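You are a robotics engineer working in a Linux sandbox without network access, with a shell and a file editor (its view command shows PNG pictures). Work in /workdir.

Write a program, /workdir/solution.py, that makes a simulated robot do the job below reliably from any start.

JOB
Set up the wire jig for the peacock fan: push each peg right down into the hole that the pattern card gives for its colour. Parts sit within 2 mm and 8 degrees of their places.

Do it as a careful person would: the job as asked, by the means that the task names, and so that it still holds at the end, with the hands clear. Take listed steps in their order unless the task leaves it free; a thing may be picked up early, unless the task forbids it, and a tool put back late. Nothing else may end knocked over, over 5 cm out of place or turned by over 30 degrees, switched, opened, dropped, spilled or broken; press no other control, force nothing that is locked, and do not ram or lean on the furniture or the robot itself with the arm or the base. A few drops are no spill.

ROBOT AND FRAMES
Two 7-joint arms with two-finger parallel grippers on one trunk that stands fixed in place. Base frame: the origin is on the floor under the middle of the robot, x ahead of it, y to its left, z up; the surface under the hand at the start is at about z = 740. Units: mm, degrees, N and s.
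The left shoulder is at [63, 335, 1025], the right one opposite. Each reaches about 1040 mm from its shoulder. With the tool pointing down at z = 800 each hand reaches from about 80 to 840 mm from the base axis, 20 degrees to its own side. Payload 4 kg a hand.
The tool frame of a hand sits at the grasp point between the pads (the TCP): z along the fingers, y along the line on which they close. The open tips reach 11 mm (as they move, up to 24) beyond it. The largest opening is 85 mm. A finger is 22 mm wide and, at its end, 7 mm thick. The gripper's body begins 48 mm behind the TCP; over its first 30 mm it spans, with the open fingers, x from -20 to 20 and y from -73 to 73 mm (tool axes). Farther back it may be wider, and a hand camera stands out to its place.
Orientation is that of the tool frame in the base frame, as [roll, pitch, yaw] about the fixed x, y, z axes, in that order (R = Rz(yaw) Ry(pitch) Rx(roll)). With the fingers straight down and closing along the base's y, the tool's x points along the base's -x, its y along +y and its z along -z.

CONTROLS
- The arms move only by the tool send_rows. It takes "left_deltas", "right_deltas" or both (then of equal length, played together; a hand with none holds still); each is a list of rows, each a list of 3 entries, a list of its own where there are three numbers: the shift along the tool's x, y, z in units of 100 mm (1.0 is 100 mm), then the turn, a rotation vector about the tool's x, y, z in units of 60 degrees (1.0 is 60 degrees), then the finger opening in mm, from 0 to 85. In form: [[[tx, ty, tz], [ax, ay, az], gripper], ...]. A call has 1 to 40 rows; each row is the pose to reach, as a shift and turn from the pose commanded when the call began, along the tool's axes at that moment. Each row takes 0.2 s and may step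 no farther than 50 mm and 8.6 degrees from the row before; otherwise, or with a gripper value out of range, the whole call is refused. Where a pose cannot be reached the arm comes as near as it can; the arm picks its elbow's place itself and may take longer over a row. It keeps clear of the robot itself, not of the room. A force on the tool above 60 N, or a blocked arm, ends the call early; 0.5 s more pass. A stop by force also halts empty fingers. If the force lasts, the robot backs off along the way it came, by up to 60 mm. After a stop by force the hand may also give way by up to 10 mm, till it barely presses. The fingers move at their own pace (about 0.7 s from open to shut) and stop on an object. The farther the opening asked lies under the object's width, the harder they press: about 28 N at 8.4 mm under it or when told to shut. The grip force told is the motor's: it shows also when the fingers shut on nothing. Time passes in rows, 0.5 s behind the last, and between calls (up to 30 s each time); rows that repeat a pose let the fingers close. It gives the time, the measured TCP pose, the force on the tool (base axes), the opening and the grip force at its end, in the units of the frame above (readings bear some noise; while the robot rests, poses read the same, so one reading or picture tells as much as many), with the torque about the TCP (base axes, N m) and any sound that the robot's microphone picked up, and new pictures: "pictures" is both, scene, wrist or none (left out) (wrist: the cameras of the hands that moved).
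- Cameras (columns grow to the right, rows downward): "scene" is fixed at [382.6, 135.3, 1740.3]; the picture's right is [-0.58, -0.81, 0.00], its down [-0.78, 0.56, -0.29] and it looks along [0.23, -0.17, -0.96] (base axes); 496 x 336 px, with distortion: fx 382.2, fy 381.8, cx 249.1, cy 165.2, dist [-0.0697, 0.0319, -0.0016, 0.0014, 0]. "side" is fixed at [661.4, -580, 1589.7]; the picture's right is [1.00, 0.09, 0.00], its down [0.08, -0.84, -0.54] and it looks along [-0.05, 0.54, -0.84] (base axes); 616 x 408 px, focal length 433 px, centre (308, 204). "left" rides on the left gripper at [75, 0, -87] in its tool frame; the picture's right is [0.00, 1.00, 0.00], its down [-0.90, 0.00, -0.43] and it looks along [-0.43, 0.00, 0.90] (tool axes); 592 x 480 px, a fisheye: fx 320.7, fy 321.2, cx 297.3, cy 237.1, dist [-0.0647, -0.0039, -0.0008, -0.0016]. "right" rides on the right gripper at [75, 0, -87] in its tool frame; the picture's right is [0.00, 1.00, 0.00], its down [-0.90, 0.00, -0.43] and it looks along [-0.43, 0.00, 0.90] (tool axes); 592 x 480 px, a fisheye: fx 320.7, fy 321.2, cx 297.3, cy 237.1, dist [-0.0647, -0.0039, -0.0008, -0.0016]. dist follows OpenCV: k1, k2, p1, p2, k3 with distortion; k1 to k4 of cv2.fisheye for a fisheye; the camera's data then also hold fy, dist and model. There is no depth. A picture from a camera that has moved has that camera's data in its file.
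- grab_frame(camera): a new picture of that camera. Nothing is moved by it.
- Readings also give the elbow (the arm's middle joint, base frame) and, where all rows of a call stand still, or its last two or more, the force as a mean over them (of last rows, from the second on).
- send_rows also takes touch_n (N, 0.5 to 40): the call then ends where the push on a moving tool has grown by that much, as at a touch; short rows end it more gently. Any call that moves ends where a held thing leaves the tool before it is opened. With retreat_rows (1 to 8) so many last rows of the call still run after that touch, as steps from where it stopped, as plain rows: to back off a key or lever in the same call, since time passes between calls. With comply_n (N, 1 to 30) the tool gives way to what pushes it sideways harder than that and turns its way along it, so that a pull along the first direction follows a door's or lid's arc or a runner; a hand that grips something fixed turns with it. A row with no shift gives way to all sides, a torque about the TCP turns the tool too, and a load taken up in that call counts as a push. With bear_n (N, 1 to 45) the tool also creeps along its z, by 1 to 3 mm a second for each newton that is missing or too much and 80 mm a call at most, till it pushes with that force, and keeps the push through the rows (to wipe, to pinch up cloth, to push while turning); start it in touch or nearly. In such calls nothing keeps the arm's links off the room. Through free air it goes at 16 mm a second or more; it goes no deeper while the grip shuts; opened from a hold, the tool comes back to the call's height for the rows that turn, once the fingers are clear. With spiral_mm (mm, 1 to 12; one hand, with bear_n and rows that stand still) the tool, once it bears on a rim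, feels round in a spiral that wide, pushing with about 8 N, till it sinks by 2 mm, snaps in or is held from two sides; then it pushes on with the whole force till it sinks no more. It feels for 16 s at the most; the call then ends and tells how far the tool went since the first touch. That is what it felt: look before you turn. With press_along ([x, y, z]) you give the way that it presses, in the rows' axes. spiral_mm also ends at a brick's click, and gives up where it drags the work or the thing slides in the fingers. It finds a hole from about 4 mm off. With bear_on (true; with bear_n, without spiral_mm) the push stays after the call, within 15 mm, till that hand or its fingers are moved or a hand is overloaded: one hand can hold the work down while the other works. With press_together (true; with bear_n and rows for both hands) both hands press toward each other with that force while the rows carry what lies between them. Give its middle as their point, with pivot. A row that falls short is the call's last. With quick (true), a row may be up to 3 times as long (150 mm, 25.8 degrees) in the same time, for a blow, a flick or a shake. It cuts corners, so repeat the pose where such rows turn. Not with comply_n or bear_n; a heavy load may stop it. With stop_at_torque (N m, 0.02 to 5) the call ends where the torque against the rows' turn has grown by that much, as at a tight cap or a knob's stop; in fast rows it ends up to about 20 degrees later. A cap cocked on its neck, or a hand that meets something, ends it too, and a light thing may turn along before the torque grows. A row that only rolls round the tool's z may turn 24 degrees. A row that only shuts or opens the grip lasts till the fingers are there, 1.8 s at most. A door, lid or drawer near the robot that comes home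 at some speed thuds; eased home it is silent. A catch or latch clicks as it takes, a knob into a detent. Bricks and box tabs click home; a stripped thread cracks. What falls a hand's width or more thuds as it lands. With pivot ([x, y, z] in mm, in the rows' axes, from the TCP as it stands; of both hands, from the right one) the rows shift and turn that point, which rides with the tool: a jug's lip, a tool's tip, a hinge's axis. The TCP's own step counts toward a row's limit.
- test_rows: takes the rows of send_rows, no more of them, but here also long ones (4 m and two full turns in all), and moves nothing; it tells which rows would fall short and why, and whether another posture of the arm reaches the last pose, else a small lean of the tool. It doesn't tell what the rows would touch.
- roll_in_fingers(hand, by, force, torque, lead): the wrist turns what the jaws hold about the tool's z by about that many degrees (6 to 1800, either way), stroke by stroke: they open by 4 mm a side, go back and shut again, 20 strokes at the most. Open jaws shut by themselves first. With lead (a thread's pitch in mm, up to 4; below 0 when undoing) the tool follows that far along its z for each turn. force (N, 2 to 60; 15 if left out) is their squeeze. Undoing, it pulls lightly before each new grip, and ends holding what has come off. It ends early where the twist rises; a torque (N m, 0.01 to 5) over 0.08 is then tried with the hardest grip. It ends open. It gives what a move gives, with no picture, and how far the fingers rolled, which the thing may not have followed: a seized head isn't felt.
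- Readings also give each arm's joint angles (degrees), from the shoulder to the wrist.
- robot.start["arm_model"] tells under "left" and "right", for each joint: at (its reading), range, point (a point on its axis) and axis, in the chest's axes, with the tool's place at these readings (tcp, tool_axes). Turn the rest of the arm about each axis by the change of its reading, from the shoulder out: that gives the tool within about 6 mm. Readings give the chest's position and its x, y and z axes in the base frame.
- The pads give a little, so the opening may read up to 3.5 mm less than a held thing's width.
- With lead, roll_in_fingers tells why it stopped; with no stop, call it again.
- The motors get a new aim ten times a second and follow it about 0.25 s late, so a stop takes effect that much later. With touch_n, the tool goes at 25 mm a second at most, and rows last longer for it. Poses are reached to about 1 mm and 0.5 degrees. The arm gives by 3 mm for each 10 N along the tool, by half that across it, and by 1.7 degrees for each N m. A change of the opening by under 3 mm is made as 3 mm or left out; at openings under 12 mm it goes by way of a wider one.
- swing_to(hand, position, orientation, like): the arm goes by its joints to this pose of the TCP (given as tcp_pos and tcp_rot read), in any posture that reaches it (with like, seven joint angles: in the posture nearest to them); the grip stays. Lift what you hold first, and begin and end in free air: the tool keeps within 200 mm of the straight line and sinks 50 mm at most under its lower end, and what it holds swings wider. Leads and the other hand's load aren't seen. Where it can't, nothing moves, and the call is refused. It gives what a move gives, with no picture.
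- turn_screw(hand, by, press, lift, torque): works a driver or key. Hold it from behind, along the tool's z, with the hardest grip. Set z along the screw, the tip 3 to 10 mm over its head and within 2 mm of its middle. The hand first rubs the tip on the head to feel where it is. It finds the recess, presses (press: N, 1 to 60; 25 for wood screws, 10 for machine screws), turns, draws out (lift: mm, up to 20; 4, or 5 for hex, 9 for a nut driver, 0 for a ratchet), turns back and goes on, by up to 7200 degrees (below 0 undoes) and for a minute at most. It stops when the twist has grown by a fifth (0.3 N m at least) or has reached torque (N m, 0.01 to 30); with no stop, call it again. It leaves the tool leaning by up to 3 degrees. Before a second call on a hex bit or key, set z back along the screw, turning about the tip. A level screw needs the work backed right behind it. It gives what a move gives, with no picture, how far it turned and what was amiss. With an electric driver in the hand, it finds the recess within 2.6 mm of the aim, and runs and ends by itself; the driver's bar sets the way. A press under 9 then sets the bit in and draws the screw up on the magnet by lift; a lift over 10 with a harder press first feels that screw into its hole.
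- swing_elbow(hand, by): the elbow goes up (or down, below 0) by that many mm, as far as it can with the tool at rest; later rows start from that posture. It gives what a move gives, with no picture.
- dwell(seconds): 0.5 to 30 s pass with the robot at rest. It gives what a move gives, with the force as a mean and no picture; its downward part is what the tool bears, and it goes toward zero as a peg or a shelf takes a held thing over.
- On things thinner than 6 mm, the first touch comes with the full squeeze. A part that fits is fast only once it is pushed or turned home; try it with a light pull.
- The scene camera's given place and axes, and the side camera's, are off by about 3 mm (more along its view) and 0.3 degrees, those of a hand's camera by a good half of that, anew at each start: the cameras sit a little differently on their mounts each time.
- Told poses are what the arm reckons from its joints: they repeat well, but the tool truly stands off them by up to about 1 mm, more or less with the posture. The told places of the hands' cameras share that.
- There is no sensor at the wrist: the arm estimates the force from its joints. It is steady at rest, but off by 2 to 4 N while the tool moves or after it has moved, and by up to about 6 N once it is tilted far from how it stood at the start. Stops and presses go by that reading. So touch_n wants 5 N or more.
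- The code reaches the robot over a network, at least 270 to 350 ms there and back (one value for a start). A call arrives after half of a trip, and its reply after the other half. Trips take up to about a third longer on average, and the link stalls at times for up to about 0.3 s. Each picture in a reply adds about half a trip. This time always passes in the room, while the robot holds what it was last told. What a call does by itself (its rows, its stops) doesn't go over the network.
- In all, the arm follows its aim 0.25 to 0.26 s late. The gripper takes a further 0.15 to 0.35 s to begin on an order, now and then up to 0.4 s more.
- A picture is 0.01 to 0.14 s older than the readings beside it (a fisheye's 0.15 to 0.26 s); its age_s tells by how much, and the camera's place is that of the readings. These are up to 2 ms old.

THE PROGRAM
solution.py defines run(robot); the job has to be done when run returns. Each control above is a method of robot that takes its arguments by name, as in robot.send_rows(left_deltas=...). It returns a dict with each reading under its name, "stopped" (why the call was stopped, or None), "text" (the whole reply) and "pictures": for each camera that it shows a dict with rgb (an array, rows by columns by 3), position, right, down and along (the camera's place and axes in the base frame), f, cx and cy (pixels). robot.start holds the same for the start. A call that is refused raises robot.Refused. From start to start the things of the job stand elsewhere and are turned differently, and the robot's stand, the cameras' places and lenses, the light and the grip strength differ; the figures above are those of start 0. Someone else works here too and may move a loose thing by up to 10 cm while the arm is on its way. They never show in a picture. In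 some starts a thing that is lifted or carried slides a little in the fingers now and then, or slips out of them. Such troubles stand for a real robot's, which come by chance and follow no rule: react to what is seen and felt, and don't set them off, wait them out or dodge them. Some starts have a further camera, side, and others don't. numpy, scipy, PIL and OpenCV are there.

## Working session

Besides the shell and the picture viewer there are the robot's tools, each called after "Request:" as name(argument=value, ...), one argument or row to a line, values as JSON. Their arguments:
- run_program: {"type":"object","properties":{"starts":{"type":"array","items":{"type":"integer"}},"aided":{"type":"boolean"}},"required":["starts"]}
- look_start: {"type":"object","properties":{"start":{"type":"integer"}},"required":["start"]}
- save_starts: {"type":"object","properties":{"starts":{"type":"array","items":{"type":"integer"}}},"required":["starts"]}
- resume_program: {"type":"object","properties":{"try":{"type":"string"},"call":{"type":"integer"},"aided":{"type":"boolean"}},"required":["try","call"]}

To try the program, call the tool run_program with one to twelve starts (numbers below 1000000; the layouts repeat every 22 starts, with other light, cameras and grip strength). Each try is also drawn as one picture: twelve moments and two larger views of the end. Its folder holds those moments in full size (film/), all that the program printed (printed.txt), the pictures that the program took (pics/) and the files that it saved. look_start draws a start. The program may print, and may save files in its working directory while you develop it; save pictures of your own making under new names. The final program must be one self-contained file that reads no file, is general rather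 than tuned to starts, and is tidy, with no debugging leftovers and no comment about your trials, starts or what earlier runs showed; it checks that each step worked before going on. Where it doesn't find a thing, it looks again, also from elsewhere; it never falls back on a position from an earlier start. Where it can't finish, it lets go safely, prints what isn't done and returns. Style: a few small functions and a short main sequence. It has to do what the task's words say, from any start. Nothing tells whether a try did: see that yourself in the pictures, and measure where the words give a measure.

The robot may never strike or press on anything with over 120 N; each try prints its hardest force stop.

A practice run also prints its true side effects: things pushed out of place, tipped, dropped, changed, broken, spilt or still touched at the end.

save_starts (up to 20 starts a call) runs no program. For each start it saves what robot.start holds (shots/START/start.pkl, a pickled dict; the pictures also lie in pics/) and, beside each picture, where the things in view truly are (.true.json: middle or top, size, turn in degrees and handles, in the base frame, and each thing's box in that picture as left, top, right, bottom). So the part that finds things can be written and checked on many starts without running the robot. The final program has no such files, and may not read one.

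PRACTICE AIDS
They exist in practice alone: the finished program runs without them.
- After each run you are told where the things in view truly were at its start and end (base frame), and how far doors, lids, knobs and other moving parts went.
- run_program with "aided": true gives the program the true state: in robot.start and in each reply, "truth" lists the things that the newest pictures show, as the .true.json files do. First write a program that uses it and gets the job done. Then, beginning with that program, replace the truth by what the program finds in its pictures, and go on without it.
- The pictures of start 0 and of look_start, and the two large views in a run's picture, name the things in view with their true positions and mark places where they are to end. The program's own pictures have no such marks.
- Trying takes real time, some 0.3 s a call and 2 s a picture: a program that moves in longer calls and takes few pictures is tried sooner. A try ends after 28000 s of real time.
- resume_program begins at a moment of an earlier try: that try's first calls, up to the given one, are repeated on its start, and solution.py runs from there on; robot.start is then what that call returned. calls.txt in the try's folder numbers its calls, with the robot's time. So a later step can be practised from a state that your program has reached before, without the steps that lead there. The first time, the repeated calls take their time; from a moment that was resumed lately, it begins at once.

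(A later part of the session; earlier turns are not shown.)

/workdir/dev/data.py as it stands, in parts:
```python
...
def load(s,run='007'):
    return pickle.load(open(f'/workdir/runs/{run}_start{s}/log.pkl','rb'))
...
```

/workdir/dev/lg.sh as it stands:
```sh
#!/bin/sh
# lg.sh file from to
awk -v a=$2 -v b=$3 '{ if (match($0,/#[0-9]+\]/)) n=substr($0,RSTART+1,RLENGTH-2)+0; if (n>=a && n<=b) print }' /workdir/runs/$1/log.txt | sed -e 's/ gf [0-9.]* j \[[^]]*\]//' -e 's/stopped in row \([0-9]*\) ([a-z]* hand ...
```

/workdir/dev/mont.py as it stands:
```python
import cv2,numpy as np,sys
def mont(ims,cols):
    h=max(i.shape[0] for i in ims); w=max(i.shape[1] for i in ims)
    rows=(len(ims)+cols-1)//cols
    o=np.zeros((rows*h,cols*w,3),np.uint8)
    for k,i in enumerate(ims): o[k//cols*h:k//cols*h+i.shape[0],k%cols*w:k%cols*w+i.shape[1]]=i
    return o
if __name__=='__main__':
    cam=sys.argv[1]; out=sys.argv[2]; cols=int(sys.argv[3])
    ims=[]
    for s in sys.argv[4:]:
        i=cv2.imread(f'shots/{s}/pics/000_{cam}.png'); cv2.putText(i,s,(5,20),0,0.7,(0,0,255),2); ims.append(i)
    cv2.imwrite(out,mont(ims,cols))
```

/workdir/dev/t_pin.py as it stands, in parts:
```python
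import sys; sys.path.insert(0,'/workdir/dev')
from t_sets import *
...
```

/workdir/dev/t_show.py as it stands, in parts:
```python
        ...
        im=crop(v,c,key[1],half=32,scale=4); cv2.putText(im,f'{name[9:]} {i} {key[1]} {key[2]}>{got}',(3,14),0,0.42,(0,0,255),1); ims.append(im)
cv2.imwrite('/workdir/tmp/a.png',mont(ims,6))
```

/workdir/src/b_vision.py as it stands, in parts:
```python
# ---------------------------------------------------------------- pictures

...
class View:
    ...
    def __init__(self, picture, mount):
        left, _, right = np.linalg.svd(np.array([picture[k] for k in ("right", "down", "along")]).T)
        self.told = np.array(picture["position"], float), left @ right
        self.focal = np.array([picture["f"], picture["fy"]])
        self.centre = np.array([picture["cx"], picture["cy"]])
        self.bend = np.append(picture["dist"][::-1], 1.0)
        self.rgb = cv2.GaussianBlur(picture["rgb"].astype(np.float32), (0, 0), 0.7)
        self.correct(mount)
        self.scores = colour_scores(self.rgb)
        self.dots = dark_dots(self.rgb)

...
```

```bash
cd /workdir && cat > dev/t_pin2.py <<'EOF'
import pickle,numpy as np
D=pickle.load(open('/workdir/tmp/pins.pkl','rb'))
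def var(offs,lum,cap,agg,neg=3,lens=slice(1,9),fl=(2,14)):
    def f(P):
        r=[]
        for p in P:
            p=p[:,lens]; G=[]
            for k in fl:
                x=np.ptp(p[k],axis=1)-np.ptp(p[offs],axis=2)
                G.append(np.minimum(x,neg*x)+lum*abs(p[offs]-p[k]).mean(2))
            r.append(agg(np.min(G,0).max(0).clip(0,cap)))
        return np.mean(r)
    return f
for nm,f in dict(a=var([6,8,10],.6,.4,np.mean),b=var([6,8,10],1,.4,np.mean),c=var([6,8,10],1,.4,np.mean,6),d=var([6,8,10],1,.3,np.mean,4),e=var([6,8,10],1.5,.4,np.mean,6)).items():
    for kind in('examine','survey'):
        L=[(f(d[6][0])-f(d[6][1]),d[5][2]>757) for d in D if d[4]=='lying' and d[2]==kind]
        H=[f(d[6][0]) for d in D if d[4]=='head' and d[2]==kind]; U=[f(d[6][0]) for d in D if d[4] not in('head','lying') and d[2]==kind]
        print(f'{nm:6}{kind:8} lying',np.sort([l for l,j in L if not j])[:4].round(2),'jig',np.round([l for l,j in L if j],2),'head',np.sort(H)[:3].round(2),'up',np.sort(U)[-3:].round(2))
f=var([6,8,10],1,.4,np.mean,4)
for d in D:
    if d[4]=='lying' and f(d[6][0])-f(d[6][1])<0.17: print(d[:6],round(f(d[6][0]),2),round(f(d[6][1]),2))
EOF
python3 dev/t_pin2.py
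```

```text
a     examine  lying [0.06 0.07 0.08 0.11] jig [ 0.11  0.15 -0.12] head [0.26 0.36 0.38] up [0.09 0.13 0.16]
a     survey   lying [0.18 0.2  0.23 0.24] jig [ 0.04  0.06 -0.  ] head [0.22 0.24 0.25] up [0.03 0.03 0.03]
b     examine  lying [0.05 0.06 0.06 0.08] jig [ 0.15  0.31 -0.03] head [0.28 0.37 0.4 ] up [0.12 0.16 0.18]
b     survey   lying [0.19 0.22 0.24 0.25] jig [0.05 0.1  0.04] head [0.25 0.26 0.27] up [0.04 0.04 0.04]
c     examine  lying [0.05 0.06 0.06 0.07] jig [ 0.15  0.21 -0.07] head [0.28 0.37 0.39] up [0.12 0.15 0.16]
c     survey   lying [0.19 0.22 0.24 0.25] jig [0.06 0.09 0.02] head [0.24 0.26 0.27] up [0.03 0.04 0.04]
d     examine  lying [0.02 0.03 0.03 0.05] jig [ 0.11  0.22 -0.  ] head [0.22 0.28 0.3 ] up [0.11 0.12 0.14]
d     survey   lying [0.15 0.17 0.18 0.19] jig [0.06 0.09 0.04] head [0.2  0.22 0.23] up [0.03 0.04 0.04]
e     examine  lying [0.02 0.03 0.04 0.07] jig [0.15 0.3  0.  ] head [0.29 0.38 0.4 ] up [0.14 0.16 0.19]
e     survey   lying [0.2  0.22 0.24 0.25] jig [0.08 0.14 0.07] head [0.26 0.28 0.29] up [0.04 0.04 0.05]
('010_start0', 92, 'examine', 'teal', 'lying', array([ 407., -311.,  751.])) 0.16 0.1
('010_start0', 101, 'examine', 'teal', 'lying', array([ 404., -308.,  751.])) 0.15 0.09
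('010_start0', 344, 'survey', 'gold', 'lying', array([659.,  27., 761.])) 0.1 0.04
('010_start0', 352, 'examine', 'gold', 'lying', array([659.,  27., 761.])) 0.34 0.19
('010_start10', 38, 'survey', 'gold', 'lying', array([ 648., -108.,  761.])) 0.1 0.01
('010_start10', 105, 'survey', 'purple', 'lying', array([559., -79., 763.])) 0.14 0.1
('010_start10', 113, 'examine', 'purple', 'lying', array([559., -79., 763.])) 0.22 0.26
('010_start5', 71, 'examine', 'teal', 'lying', array([445., 193., 751.])) 0.29 0.19
('010_start1', 97, 'examine', 'teal', 'lying', array([446., 310., 751.])) 0.26 0.18
('010_start1', 112, 'examine', 'teal', 'lying', array([ 367., -190.,  751.])) 0.21 0.09
('010_start1', 121, 'examine', 'teal', 'lying', array([ 366., -189.,  751.])) 0.14 0.1
```

```bash
cd /workdir && grep -h -A22 "> push_home" runs/010_start1/log.txt | grep -v TRUE | sed -e 's/ gf [0-9.]* j \[[^]]*\]//' -e 's/  */ /g' | cut -c1-260 | grep -E "choose_place|bear_n|touch_n" | head -70
```

```text
[117 #56] < choose_place Reach([688.2, -73.2, 788.0]@-30/15/0 op26 held gold[-6.9, 0.0, 22.0]ax[-0.26, 0.0, 0.97] peg gold[687.4, -72.7, 765.0]ax[-0.0, -0.0, -1.0]) cpu0.0
[124 #60] send_ l 7 {'touch_n': 7} [688.1, -72.9, 802.6] -30.2/14.9/-0.1 F [-0.1, 0.9, -1.5] w 14.0 
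[128 #61] send_ l 11 {'touch_n': 5} [688.4, -73.1, 787.9] -29.7/15.0/-0.1 F [0.1, 0.1, 2.0] w 14.0 
[129 #62] send_ l 4 {'bear_n': 14} [688.6, -73.2, 787.8] -29.6/15.1/-0.1 F [-5.3, 4.0, 14.5] w 14.0 
[160 #81] < choose_place Reach([642.5, -29.2, 782.2]@-30/15/0 op42 held blue[-4.1, 0.0, 16.7]ax[-0.26, 0.0, 0.97] peg blue[642.8, -29.4, 765.0]ax[-0.0, -0.0, -1.0]) cpu0.0
[166 #85] send_ l 7 {'touch_n': 7} [641.9, -29.2, 795.6] -30.2/15.0/0.0 F [-0.9, 0.3, -1.3] w 29.7 
[169 #86] send_ l 10 {'touch_n': 5} [642.9, -29.4, 782.7] -30.2/15.0/-0.1 F [-1.5, 0.3, 2.1] w 29.7 
[170 #87] send_ l 4 {'bear_n': 14} [643.0, -29.4, 782.7] -30.1/15.3/-0.1 F [-4.2, 2.4, 13.4] w 29.7 
[254 #139] < choose_place Reach([708.2, -27.8, 782.5]@-30/15/0 op29 held purple[-4.2, 0.0, 17.0]ax[-0.26, 0.0, 0.97] peg purple[708.5, -28.0, 765.0]ax[-0.0, -0.0, -1.0]) cpu0.0
[261 #143] send_ l 7 {'touch_n': 7} [708.4, -28.1, 795.9] -30.1/15.1/0.0 F [0.3, 0.7, -0.9] w 16.7 
[264 #144] send_ l 10 {'touch_n': 5} [708.8, -28.3, 783.1] -30.1/15.3/0.0 F [2.0, -1.9, 1.0] w 16.7 
[265 #145] send_ l 4 {'bear_n': 14} [708.8, -28.3, 783.0] -30.1/15.4/0.0 F [-4.2, 1.8, 14.3] w 16.7 
[338 #183] < choose_place Reach([604.4, 1.3, 781.8]@-30/45/0 op29 held purple[1.0, 0.0, 24.7]ax[-0.71, 0.0, 0.71] peg purple[620.1, -7.8, 765.0]ax[-0.0, -0.0, -1.0]) cpu0.0
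[345 #187] send_ l 7 {'touch_n': 7} [604.8, 1.5, 796.2] -30.0/44.9/0.0 F [-0.1, 1.0, -1.8] w 16.7 
[347 #188] send_ l 11 {'touch_n': 5} [604.3, 1.9, 790.3] -30.0/44.9/0.0 F [-0.6, 1.1, -1.6] w 16.7 ["stopped in row 7 (left hand): the force on the tool changed by as much as was asked; the commanded pose now lies on the row's line, as far along as the tool go
[349 #189] send_ l 4 {'bear_n': 10} [604.3, 1.7, 781.4] -29.9/45.6/0.0 F [-4.6, 4.1, 9.7] w 16.7 
[350 #190] send_ l 4 {'bear_n': 14} [604.2, 1.7, 781.2] -29.9/45.9/-0.1 F [-6.8, 5.3, 13.7] w 16.7 
[418 #227] < choose_place Reach([583.6, -61.4, 781.9]@-37/45/0 op26 held gold[2.0, 0.0, 25.9]ax[-0.71, 0.0, 0.71] peg gold[599.3, -73.4, 765.0]ax[-0.0, -0.0, -1.0]) cpu0.0
[425 #231] send_ l 7 {'touch_n': 7} [583.0, -61.7, 795.6] -37.6/45.0/0.0 F [-0.4, 0.9, -1.1] w 13.5 
[428 #232] send_ l 10 {'touch_n': 5} [583.7, -61.6, 780.8] -37.6/45.0/-0.1 F [-0.2, 0.4, -1.8] w 13.5 
[429 #233] send_ l 4 {'bear_n': 14} [584.4, -62.6, 779.7] -37.6/46.2/-0.1 F [-4.9, 4.8, 13.4] w 13.5 
[461 #253] < choose_place Reach([661.2, -10.7, 784.5]@45/15/0 op29 held purple[0.8, 0.0, 20.4]ax[-0.26, 0.0, 0.97] peg purple[665.4, -6.4, 765.0]ax[-0.0, -0.0, -1.0]) cpu0.0
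[468 #257] send_ r 7 {'touch_n': 7} [660.3, -10.7, 798.4] 44.9/15.1/-0.2 F [0.1, -1.0, 1.2] w 16.7 
[471 #258] send_ r 10 {'touch_n': 5} [661.5, -9.8, 785.4] 45.2/15.0/0.2 F [-1.3, 1.4, 3.2] w 16.7 
[472 #259] send_ r 4 {'bear_n': 14} [661.4, -9.8, 785.4] 45.2/15.1/0.1 F [-6.2, -1.4, 14.0] w 16.7 
[503 #278] < choose_place Reach([667.2, -94.5, 782.3]@30/15/0 op26 held gold[-4.9, 0.0, 16.6]ax[-0.26, 0.0, 0.97] peg gold[666.8, -94.7, 765.0]ax[-0.0, -0.0, -1.0]) cpu0.0
[509 #282] send_ r 7 {'touch_n': 7} [667.4, -94.7, 795.8] 30.1/14.9/0.1 F [1.1, -0.1, 0.1] w 14.0 
[511 #283] send_ r 10 {'touch_n': 5} [667.5, -94.4, 792.2] 30.1/14.9/0.1 F [0.0, -0.1, 0.0] w 14.0 ["stopped in row 6 (right hand): the force on the tool changed by as much as was asked; the commanded pose now lies on the row's line, as far along as the tool g
[513 #284] send_ r 4 {'bear_n': 10} [667.4, -94.3, 792.1] 30.1/15.0/0.1 F [-4.0, -1.6, 10.3] w 14.0 
[518 #285] send_ r 4 {'bear_n': 10, 'spiral_mm': 5} [665.7, -94.2, 783.0] 29.9/16.8/-0.2 F [-0.7, 0.2, 0.5] w 14.0 ['the right tool went since the first touch: [-1.5, -0.1, -9.1]', 'stopped in row 4 (right hand): it sank and bears again, or is held from two si
[520 #286] send_ r 4 {'bear_n': 14} [666.2, -94.0, 782.7] 29.9/16.9/-0.3 F [-5.4, -2.4, 13.4] w 14.0 
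[549 #305] < choose_place Reach([623.5, -95.4, 787.6]@0/15/0 op26 held gold[-6.5, 0.0, 21.7]ax[-0.26, 0.0, 0.97] peg gold[622.9, -95.4, 765.0]ax[-0.0, -0.0, -1.0]) cpu0.0
[555 #309] send_ r 7 {'touch_n': 7} [623.9, -95.4, 802.2] -0.2/15.1/0.2 F [-1.8, 0.2, 0.2] w 13.5 
[558 #310] send_ r 11 {'touch_n': 5} [624.0, -95.3, 787.6] -0.2/15.1/0.2 F [-0.7, -1.1, 0.2] w 13.5 
[560 #311] send_ r 4 {'bear_n': 14} [624.2, -95.2, 787.5] -0.2/15.3/0.3 F [-5.1, -3.1, 14.7] w 13.5 
[589 #330] < choose_place Reach([578.7, -29.6, 782.3]@30/15/0 op29 held purple[-5.1, 0.0, 16.5]ax[-0.26, 0.0, 0.97] peg purple[578.1, -29.9, 765.0]ax[-0.0, -0.0, -1.0]) cpu0.0
[595 #334] send_ r 7 {'touch_n': 7} [578.3, -29.1, 795.6] 30.1/14.9/0.0 F [-1.0, -0.2, 0.7] w 16.7 
[598 #335] send_ r 10 {'touch_n': 5} [578.9, -28.6, 782.5] 30.1/15.1/0.1 F [-1.6, 1.5, 3.9] w 16.7 
[600 #336] send_ r 4 {'bear_n': 14} [579.0, -28.5, 782.5] 30.2/15.1/0.0 F [-5.8, -1.2, 15.1] w 16.7 
[634 #356] < choose_place Reach([732.2, -72.4, 782.5]@-30/15/0 op34 held teal[-5.4, 0.0, 16.7]ax[-0.26, 0.0, 0.97] peg teal[731.5, -71.9, 765.0]ax[-0.0, -0.0, -1.0]) cpu0.0
[640 #360] send_ l 7 {'touch_n': 7} [731.7, -72.1, 796.4] -29.9/15.2/0.1 F [-1.2, 0.5, -1.5] w 21.9 
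[643 #361] send_ l 10 {'touch_n': 5} [732.4, -72.8, 782.6] -30.2/15.1/-0.4 F [-0.1, -0.1, 0.2] w 21.9 
[645 #362] send_ l 4 {'bear_n': 14} [732.8, -72.9, 782.5] -30.2/15.3/-0.5 F [-5.2, 2.9, 13.2] w 21.9 
[713 #399] < choose_place Reach([697.0, -106.5, 781.5]@-37/45/0 op34 held teal[-0.3, 0.0, 23.1]ax[-0.71, 0.0, 0.71] peg teal[709.7, -116.4, 765.0]ax[-0.0, -0.0, -1.0]) cpu0.0
[719 #403] send_ l 7 {'touch_n': 7} [696.4, -106.7, 795.1] -37.6/45.0/0.2 F [0.0, 1.4, -1.2] w 21.6 
[722 #404] send_ l 10 {'touch_n': 5} [696.4, -106.5, 780.8] -37.6/45.1/0.3 F [0.7, 0.7, -0.4] w 21.6 
[724 #405] send_ l 4 {'bear_n': 14} [696.4, -106.3, 780.5] -37.5/45.7/0.1 F [-6.2, 6.2, 13.6] w 21.6 
[758 #425] < choose_place Reach([646.2, -138.9, 782.5]@15/15/0 op34 held teal[-5.0, 0.0, 16.8]ax[-0.26, 0.0, 0.97] peg teal[645.7, -139.0, 765.0]ax[-0.0, -0.0, -1.0]) cpu0.0
[764 #429] send_ r 7 {'touch_n': 7} [646.7, -138.5, 796.0] 15.0/15.0/0.1 F [-0.4, -0.5, -1.0] w 21.9 
[766 #430] send_ r 10 {'touch_n': 5} [645.9, -138.4, 791.4] 15.0/14.9/0.1 F [-1.4, -0.6, -0.4] w 21.9 ["stopped in row 6 (right hand): the force on the tool changed by as much as was asked; the commanded pose now lies on the row's line, as far along as the too
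[768 #431] send_ r 4 {'bear_n': 10} [646.3, -138.8, 784.3] 15.0/14.9/0.1 F [-3.0, -1.0, -1.6] w 21.9 
[770 #432] send_ r 4 {'bear_n': 14} [646.0, -138.2, 782.5] 15.1/15.0/0.1 F [-10.6, -2.8, 15.7] w 21.9 
[847 #470] < choose_place Reach([566.6, -125.3, 781.2]@30/45/0 op34 held teal[-0.7, 0.0, 22.2]ax[-0.71, 0.0, 0.71] peg teal[579.7, -117.8, 765.0]ax[-0.0, -0.0, -1.0]) cpu0.0
[853 #474] send_ r 7 {'touch_n': 7} [567.0, -125.3, 794.9] 29.9/45.0/-0.2 F [0.2, -2.8, -2.0] w 21.3 
[855 #475] send_ r 10 {'touch_n': 5} [567.0, -125.3, 793.2] 29.9/44.9/-0.2 F [-0.6, -2.7, -1.3] w 21.3 ["stopped in row 5 (right hand): the force on the tool changed by as much as was asked; the commanded pose now lies on the row's line, as far along as the to
[857 #476] send_ r 4 {'bear_n': 10} [568.6, -124.5, 792.9] 30.3/45.8/0.1 F [-1.8, -3.6, 8.5] w 21.3 
[873 #477] send_ r 4 {'bear_n': 10, 'spiral_mm': 5} [562.2, -125.8, 782.9] 30.6/44.7/-1.2 F [-0.6, -2.6, -0.8] w 21.3 ['the right tool went since the first touch: [-6.4, -1.0, -9.8]', 'stopped in row 4 (right hand): it sank and bears again, or is held from two
[875 #478] send_ r 4 {'bear_n': 14} [562.5, -125.7, 782.4] 30.6/45.6/-1.1 F [-6.7, -5.0, 14.6] w 21.3 
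[939 #515] < choose_place Reach([542.8, -82.0, 781.1]@30/45/0 op34 held teal[-0.2, 0.0, 22.6]ax[-0.71, 0.0, 0.71] peg teal[556.5, -74.1, 765.0]ax[-0.0, -0.0, -1.0]) cpu0.0
[946 #519] send_ r 7 {'touch_n': 7} [543.4, -81.9, 795.2] 30.3/45.0/-0.1 F [0.0, -2.3, -3.2] w 21.6 
[948 #520] send_ r 11 {'touch_n': 5} [543.1, -81.9, 792.4] 29.8/45.0/-0.1 F [-0.3, -2.0, -1.9] w 21.6 ["stopped in row 5 (right hand): the force on the tool changed by as much as was asked; the commanded pose now lies on the row's line, as far along as the too
[950 #521] send_ r 4 {'bear_n': 10} [543.6, -81.6, 792.2] 29.8/45.8/-0.1 F [-3.0, -3.4, 9.5] w 21.6 
[957 #522] send_ r 4 {'bear_n': 10, 'spiral_mm': 5} [540.0, -81.9, 782.3] 30.0/45.6/-0.8 F [-0.4, -2.2, -1.1] w 21.6 ['the right tool went since the first touch: [-3.6, -0.3, -9.8]', 'stopped in row 4 (right hand): it sank and bears again, or is held from two 
[958 #523] send_ r 4 {'bear_n': 14} [540.6, -82.0, 781.4] 29.9/46.6/-0.8 F [-6.0, -7.1, 15.1] w 21.6 
```

```bash
cd /workdir && for r in runs/010_*; do grep -h -E "> put_down|< examine|!!" $r/log.txt | grep -A1 "put_down.*stands" | grep -v '^--' | cut -c1-120; done; grep -h -B3 -A3 "above 60\|over 60" runs/010_*/log.txt | cut -c1-330 | head -30
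```

```text
[1024 #578] > put_down left  stands
[1052 #591] < examine gold[451.0, 130.0, 761.0]ax[-0.0, -0.0, -1.0] cpu0.2
[1091 #576] > put_down left  stands
[1119 #589] < examine gold[450.8, 130.1, 761.0]ax[-0.0, -0.0, -1.0] cpu0.2
```

```bash
cd /workdir && grep -h -n "stopped in row" runs/010_*/log.txt | sed -e 's/.*stopped in row [0-9]* ([a-z]* hand): //' | cut -c1-110 | sed -e 's/[0-9.-]\+/N/g' | sort | uniq -c; grep -H "exceed\|force limit\|too high\|force on the tool was" runs/010_*/log.txt | cut -c1-100; dev/lg.sh 010_start10 128 139 330
```

```text
     22 it sank and bears again, or is held from two sides; the commanded pose is now the measured one']
    109 the force on the tool changed by as much as was asked; the commanded pose now lies on the row's line, as far a
      2 the force on the tool passed its limit at N N (the readings are from after the stop); the commanded pose is n
      6 the held thing left the tool; the commanded pose is now the measured one']
[246 #128] HELD gold true-est tool [2.1, 0.3, -2.5] base [-0.1, -0.4, 3.3] tilt 1 est 0
[246 #128] pic 36 right
[246 #128] TRUE jig peg 14.0 [633.0, -110.0, 819.0] yaw 8.0 tilt 1
[248 #129] r 1 [616.3, -117.9, 822.1] 22.3/45.0/0.1 F [-1.8, -0.1, 2.9] w 14.0 
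[250 #130] r 7 {'touch_n': 7} [615.6, -117.5, 796.3] 22.4/45.0/0.1 F [-2.5, 1.1, 2.7] w 14.0 
[253 #131] r 10 {'touch_n': 5} [616.8, -116.8, 788.4] 22.4/45.5/0.1 F [-2.1, 0.4, 1.8] w 14.0 ["TOUCH 10
[254 #132] r 4 {'bear_n': 10} [617.3, -116.6, 788.3] 22.4/45.7/0.1 F [-3.2, -0.2, 9.7] w 14.0 
[272 #133] r 4 {'bear_n': 10, 'spiral_mm': 5} [622.0, -120.4, 779.1] 20.2/45.9/0.1 F [-1.6, 5.6, 8.1] w 14.0 ['the right tool went since the first touch: [4.7, -3.8, -9.2]']
[273 #134] r 4 {'bear_n': 14} [621.9, -120.4, 779.1] 20.2/46.1/0.0 F [-4.8, 3.9, 14.7] w 14.0 
[273 #134] > let_go right 26.0
[276 #135] r 3 [622.1, -120.3, 779.0] 20.2/46.1/0.0 F [-1.9, 0.9, 0.3] w 26.0 
[277 #136] r 4 [620.8, -124.7, 823.8] 19.7/45.0/-0.1 F [-1.8, 1.2, 1.2] w 26.0 
[278 #137] r 1 [621.5, -120.8, 833.7] 20.2/45.6/-0.1 F [-2.4, 1.1, -0.4] w 26.0 
[281 #138] r 3 [621.4, -120.9, 833.3] 20.2/45.6/0.0 F [-2.0, 1.1, -0.4] w 85.2 
[281 #139] pic 37 right
[281 #139] TRUE jig peg 14.0 [648.0, -108.0, 761.0] yaw -71.0 tilt 90
[281 #139] < find_again None
[281 #139] !! push_home Trouble('the gold peg does not stand in its hole')
[281 #139] > recover right 
```

```bash
cd /workdir && grep -H -B4 -A1 "passed its limit" runs/010_*/log.txt | sed -e 's/ gf [0-9.]* j \[[^]]*\]//' -e 's/  */ /g' -e 's/stopped in row//' | cut -c1-290; for r in runs/010_*; do grep -h -B8 "passed its limit" $r/log.txt | grep -E "HELD|choose_place" | cut -c1-200; done; grep -h HELD runs/010_*/log.txt | awk '{$1="";$2="";print}' | python3 -c "
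import sys,re,numpy as np
A=[]
for l in sys.stdin:
    n=[float(x) for x in re.findall(r'-?\d+\.?\d*',l)]
    if len(n)==8: A.append(n)
A=np.array(A); print(len(A)); U=A[A[:,7]<1]
print('base z',np.percentile(U[:,5],[0,5,50,95,100]),'xy',np.percentile(np.hypot(U[:,3],U[:,4]),[50,95,100]),'tilt',np.bincount(U[:,6].astype(int)))
"
```

```text
runs/010_start0/log.txt-[2610 #1399] send_ l 7 {'touch_n': 7} [668.1, 36.5, 796.3] -22.3/45.0/0.1 F [-2.1, -2.2, 1.7] w 13.7 
runs/010_start0/log.txt-[2612 #1400] send_ l 11 {'touch_n': 5} [667.9, 36.9, 790.7] -22.3/45.0/0.1 F [-1.8, -1.8, 3.0] w 13.7 [" 8 (left hand): the force on the tool changed by as much as was asked; the commanded pose now lies on the row's line, as far along as the tool got"]
runs/010_start0/log.txt-[2614 #1401] send_ l 4 {'bear_n': 10} [668.7, 36.5, 790.6] -22.2/45.6/0.0 F [-3.6, -1.2, 9.6] w 13.7 
runs/010_start0/log.txt-[2623 #1402] send_ l 4 {'bear_n': 10, 'spiral_mm': 5} [665.0, 39.0, 779.0] -22.9/45.5/-1.2 F [-2.0, -0.8, 1.4] w 13.7 ['the left tool went since the first touch: [-3.7, 2.5, -11.3]', ' 4 (left hand): it sank and bears again, or is held from two sides; the commanded 
runs/010_start0/log.txt:[2625 #1403] send_ l 4 {'bear_n': 14} [666.8, 38.7, 779.3] -23.2/46.2/-0.9 F [-3.4, -2.1, 1.8] w 13.7 ['stops so far: 1, the hardest at 60 N', ' 4 (left hand): the force on the tool passed its limit at 60 N (the readings are from after the stop); the commanded pose 
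runs/010_start0/log.txt-[2625 #1403] > let_go left 24.0
--
runs/010_start5/log.txt-[2806 #1401] send_ l 7 {'touch_n': 7} [692.9, 20.5, 795.6] -44.9/44.9/0.0 F [-0.7, 1.6, 1.7] w 13.9 
runs/010_start5/log.txt-[2808 #1402] send_ l 10 {'touch_n': 5} [693.5, 19.0, 790.3] -45.5/45.3/0.2 F [0.7, 1.0, 1.2] w 13.9 [" 9 (left hand): the force on the tool changed by as much as was asked; the commanded pose now lies on the row's line, as far along as the tool got"]
runs/010_start5/log.txt-[2810 #1403] send_ l 4 {'bear_n': 10} [694.5, 18.1, 790.0] -45.7/45.9/0.3 F [-2.0, 0.8, 8.8] w 13.9 
runs/010_start5/log.txt-[2827 #1404] send_ l 4 {'bear_n': 10, 'spiral_mm': 5} [691.0, 22.1, 779.7] -49.1/47.1/1.3 F [-0.6, 1.4, 8.6] w 13.5 ['the left tool went since the first touch: [-2.4, 3.0, -1.6]']
runs/010_start5/log.txt:[2829 #1405] send_ l 4 {'bear_n': 14} [690.9, 22.4, 779.7] -49.2/47.6/1.2 F [0.8, 1.1, 1.1] w 13.5 ['stops so far: 1, the hardest at 60 N', ' 4 (left hand): the force on the tool passed its limit at 60 N (the readings are from after the stop); the commanded pose is 
runs/010_start5/log.txt-[2829 #1405] > let_go left 26.0
[2606 #1397]   HELD gold true-est tool [1.0, -0.5, -0.6] base [0.4, 0.4, 1.2] tilt 3 est 0
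[2802 #1399]   HELD gold true-est tool [-0.2, -2.0, -0.8] base [0.9, 1.9, 0.4] tilt 0 est 0
185
base z [-2.1  -1.49  0.1   2.08  3.3 ] xy [1.00498756 2.5775788  2.94108823] tilt [95 32 11  5]
```

```bash
cd /workdir && dev/lg.sh 010_start1 52 92 170 | grep -v "TRUE"; sed -n 1,200p runs/010_start1/calls.txt | sed -n 60,68p | cut -c1-400
```

```text
[109 #52] l 3 [575.5, 270.4, 784.0] -7.2/15.1/-0.1 F [-0.5, 0.2, 0.2] w 14.0 
[111 #53] l 4 [575.9, 271.6, 798.9] -7.2/15.1/-0.1 F [0.2, -0.4, -2.2] w 14.0 
[112 #54] l 3 [575.8, 270.5, 839.5] -7.8/14.8/0.2 F [-0.4, 0.1, -1.6] w 14.0 
[112 #54] > push_home left 
[117 #55] l 13 [610.6, -48.5, 840.1] -34.8/15.1/0.0 F [-0.8, -1.2, -1.6] w 14.0 
[117 #56] HELD gold true-est tool [-1.3, -0.3, -0.2] base [-0.9, 1.0, -0.1] tilt 0 est 0
[117 #56] pic 20 left
[117 #56] < find_jig Board((643.4-73.4j),-179.1)
[117 #56] < choose_place Reach([688.2, -73.2, 788.0]@-30/15/0 op26 held gold[-6.9, 0.0, 22.0]ax[-0.26, 0.0, 0.97] peg gold[687.4, -72.7, 765.0]UPR)
[119 #57] l 4 [688.2, -73.2, 842.1] -30.3/14.9/0.4 F [-0.6, -0.7, -1.3] w 14.0 
[119 #58] HELD gold true-est tool [-0.9, -1.1, -1.2] base [-0.4, 1.5, 0.9] tilt 1 est 0
[119 #58] pic 21 left
[121 #59] l 1 [688.0, -73.4, 826.7] -30.2/14.9/-0.1 F [-0.1, -0.5, -0.7] w 14.0 
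[124 #60] l 7 {'touch_n': 7} [688.1, -72.9, 802.6] -30.2/14.9/-0.1 F [-0.1, 0.9, -1.5] w 14.0 
[128 #61] l 11 {'touch_n': 5} [688.4, -73.1, 787.9] -29.7/15.0/-0.1 F [0.1, 0.1, 2.0] w 14.0 
[129 #62] l 4 {'bear_n': 14} [688.6, -73.2, 787.8] -29.6/15.1/-0.1 F [-5.3, 4.0, 14.5] w 14.0 
[129 #62] > let_go left 26.0
[132 #63] l 3 [688.7, -73.5, 787.5] -29.7/14.9/-0.1 F [-0.9, -0.2, -0.5] w 25.9 
[133 #64] l 4 [688.4, -73.6, 832.3] -29.7/14.8/-0.1 F [0.2, 0.6, -1.4] w 25.9 
[134 #65] l 1 [688.7, -73.8, 841.2] -29.7/14.9/-0.1 F [-0.8, 0.1, -2.0] w 25.9 
[136 #66] l 3 [688.8, -73.8, 841.2] -29.7/14.9/-0.1 F [-0.5, 0.3, -1.2] w 85.3 
[136 #67] pic 22 left
[136 #67] < find_again gold[686.1, -72.3, 765.0]UPR
[136 #67] > examine left blue[633.7, 171.0, 767.0]UPR
[140 #68] l 7 [602.1, 221.1, 860.9] -16.3/16.8/0.2 F [0.0, 0.5, -0.3] w 85.3 
[140 #69] pic 23 left
[142 #70] l 2 [580.3, 144.2, 861.3] -15.9/16.8/0.2 F [0.0, 0.3, -0.8] w 85.3 
[142 #71] pic 24 left
[142 #71] < find_blocks (Board((633.5+170.1j),85.0))
[142 #71] < examine blue[633.6, 170.1, 767.0]UPR
[142 #71] < choose_place Reach([643.0, -29.6, 782.7]@-30/15/0 op42 held blue[-5.0, 0.0, 17.0]ax[-0.26, 0.0, 0.97] peg blue[642.7, -29.4, 765.0]UPR)
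[142 #71] < choose_grasp (Reach([634.0, 170.0, 784.7]@-15/15/0 op42 held blue[-5.0, 0.0, 17.0]ax[-0.26, 0.0, 0.97] peg blue[633.6, 170.1, 767.0]UPR), seats)
[142 #71] > take left blue[633.6, 170.1, 767.0]UPR Reach([634.0, 170.0, 784.7]@-15/15/0 op42 held blue[-5.0, 0.0, 17.0]ax[-0.26, 0.0, 0.97] peg blue[633.6, 170.1, 767.0]U
[145 #72] l 2 [633.3, 169.8, 840.2] -15.0/15.1/0.2 F [0.2, 0.1, -0.1] w 85.3 
[145 #73] pic 25 left
[145 #73] < find_again blue[633.6, 169.9, 767.0]UPR
[148 #74] l 3 [634.2, 170.7, 839.3] -15.0/15.1/0.2 F [0.8, 0.0, 0.5] w 42.1 
[149 #75] l 1 [634.1, 169.6, 824.6] -15.0/15.1/0.3 F [0.6, -0.2, -0.8] w 42.1 
[152 #76] l 10 {'touch_n': 7} [633.3, 169.8, 784.2] -14.9/14.8/-0.2 F [-1.2, 0.0, 0.3] w 42.1 
[154 #77] l 3 [633.5, 169.8, 784.7] -14.9/14.9/-0.2 F [-0.9, 0.0, 0.4] w 29.7 
[156 #78] l 4 [634.4, 170.2, 799.8] -14.9/14.9/-0.2 F [-0.3, 0.2, -1.9] w 29.7 
[157 #79] l 2 [634.0, 169.8, 839.3] -14.9/15.1/-0.2 F [0.2, -0.3, -1.3] w 29.7 
[157 #79] > push_home left 
[160 #80] l 9 [609.4, -49.3, 840.4] -35.2/15.1/0.2 F [-0.1, 0.3, -1.5] w 29.7 
[160 #81] HELD blue true-est tool [-0.9, 0.1, -0.0] base [-0.8, 0.5, -0.2] tilt 0 est 0
[160 #81] pic 26 left
[160 #81] < find_jig Board((643.5-73.4j),-179.1)
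[160 #81] < choose_place Reach([642.5, -29.2, 782.2]@-30/15/0 op42 held blue[-4.1, 0.0, 16.7]ax[-0.26, 0.0, 0.97] peg blue[642.8, -29.4, 765.0]UPR)
[162 #82] l 2 [642.5, -29.3, 837.0] -30.1/15.0/-0.1 F [-0.9, 1.3, -1.4] w 29.7 
[162 #83] HELD blue true-est tool [-1.1, -0.0, 0.5] base [-0.8, 0.5, -0.8] tilt 0 est 0
[162 #83] pic 27 left
[164 #84] l 1 [642.2, -29.2, 821.9] -30.2/15.0/-0.1 F [-0.1, 0.1, -0.1] w 29.7 
[166 #85] l 7 {'touch_n': 7} [641.9, -29.2, 795.6] -30.2/15.0/0.0 F [-0.9, 0.3, -1.3] w 29.7 
[169 #86] l 10 {'touch_n': 5} [642.9, -29.4, 782.7] -30.2/15.0/-0.1 F [-1.5, 0.3, 2.1] w 29.7 
[170 #87] l 4 {'bear_n': 14} [643.0, -29.4, 782.7] -30.1/15.3/-0.1 F [-4.2, 2.4, 13.4] w 29.7 
[170 #87] > let_go left 42.0
[173 #88] l 3 [643.2, -29.6, 782.7] -30.1/15.3/-0.1 F [-0.9, -0.1, 0.1] w 42.4 
[174 #89] l 4 [642.0, -29.0, 827.4] -30.1/15.2/-0.1 F [-0.1, 0.1, -0.6] w 42.4 
[175 #90] l 1 [643.2, -29.8, 836.9] -30.1/15.3/-0.1 F [-1.0, 0.4, -1.5] w 42.4 
[178 #91] l 3 [642.9, -29.5, 837.4] -30.1/15.3/-0.1 F [-0.5, 0.1, -1.1] w 85.3 
[178 #92] pic 28 left
[178 #92] < find_again blue[643.2, -30.2, 765.0]UPR
[178 #92] > examine left purple[644.0, 276.6, 761.0]UPR
60 124.4 s send_rows
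61 127.5 s send_rows
62 129.2 s send_rows
63 131.5 s send_rows
64 133.2 s send_rows
65 134.2 s send_rows
66 136.4 s send_rows
67 136.8 s grab_frame
68 140.1 s send_rows
```

```bash
cd /workdir && ls shots | tr '\n' ' '; cat > dev/t_edge.py <<'EOF'
import sys,pickle; sys.path.insert(0,'/workdir/dev')
import numpy as np,cv2
from mont import mont
ims=[]
for s in range(22):
    S=pickle.load(open(f'/workdir/shots/{s}/start.pkl','rb')); p=S['pictures']['scene']
    X,Y=np.meshgrid(np.arange(1000,100,-4.),np.arange(760,-760,-4.),indexing='ij')
    P=np.stack([X,Y,740+0*X],-1)-p['position']
    L=P@np.array([p['right'],p['down'],p['along']]).T
    K=np.array([[p['f'],0,p['cx']],[0,p.get('fy',p['f']),p['cy']],[0,0,1]])
    uv=cv2.projectPoints(L.reshape(-1,3),np.zeros(3),np.zeros(3),K,np.array(p.get('dist',[0]*5),float))[0].reshape(X.shape+(2,)).astype(np.float32)
    im=cv2.remap(np.ascontiguousarray(p['rgb'][...,::-1]),uv,None,cv2.INTER_LINEAR)
    for x in (300,400): cv2.line(im,(0,(1000-x)//4),(380,(1000-x)//4),(0,0,255),1)
    cv2.putText(im,str(s),(5,20),0,0.7,(0,255,0),2); ims.append(im)
cv2.imwrite('/workdir/tmp/a.png',mont(ims,5))
EOF
timeout 100 python3 dev/t_edge.py
```

```text
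0 1 10 11 12 13 14 15 16 17 18 19 2 20 21 22 23 24 25 26 27 28 29 3 30 31 32 33 34 35 36 37 38 39 4 5 6 7 8 9 
```

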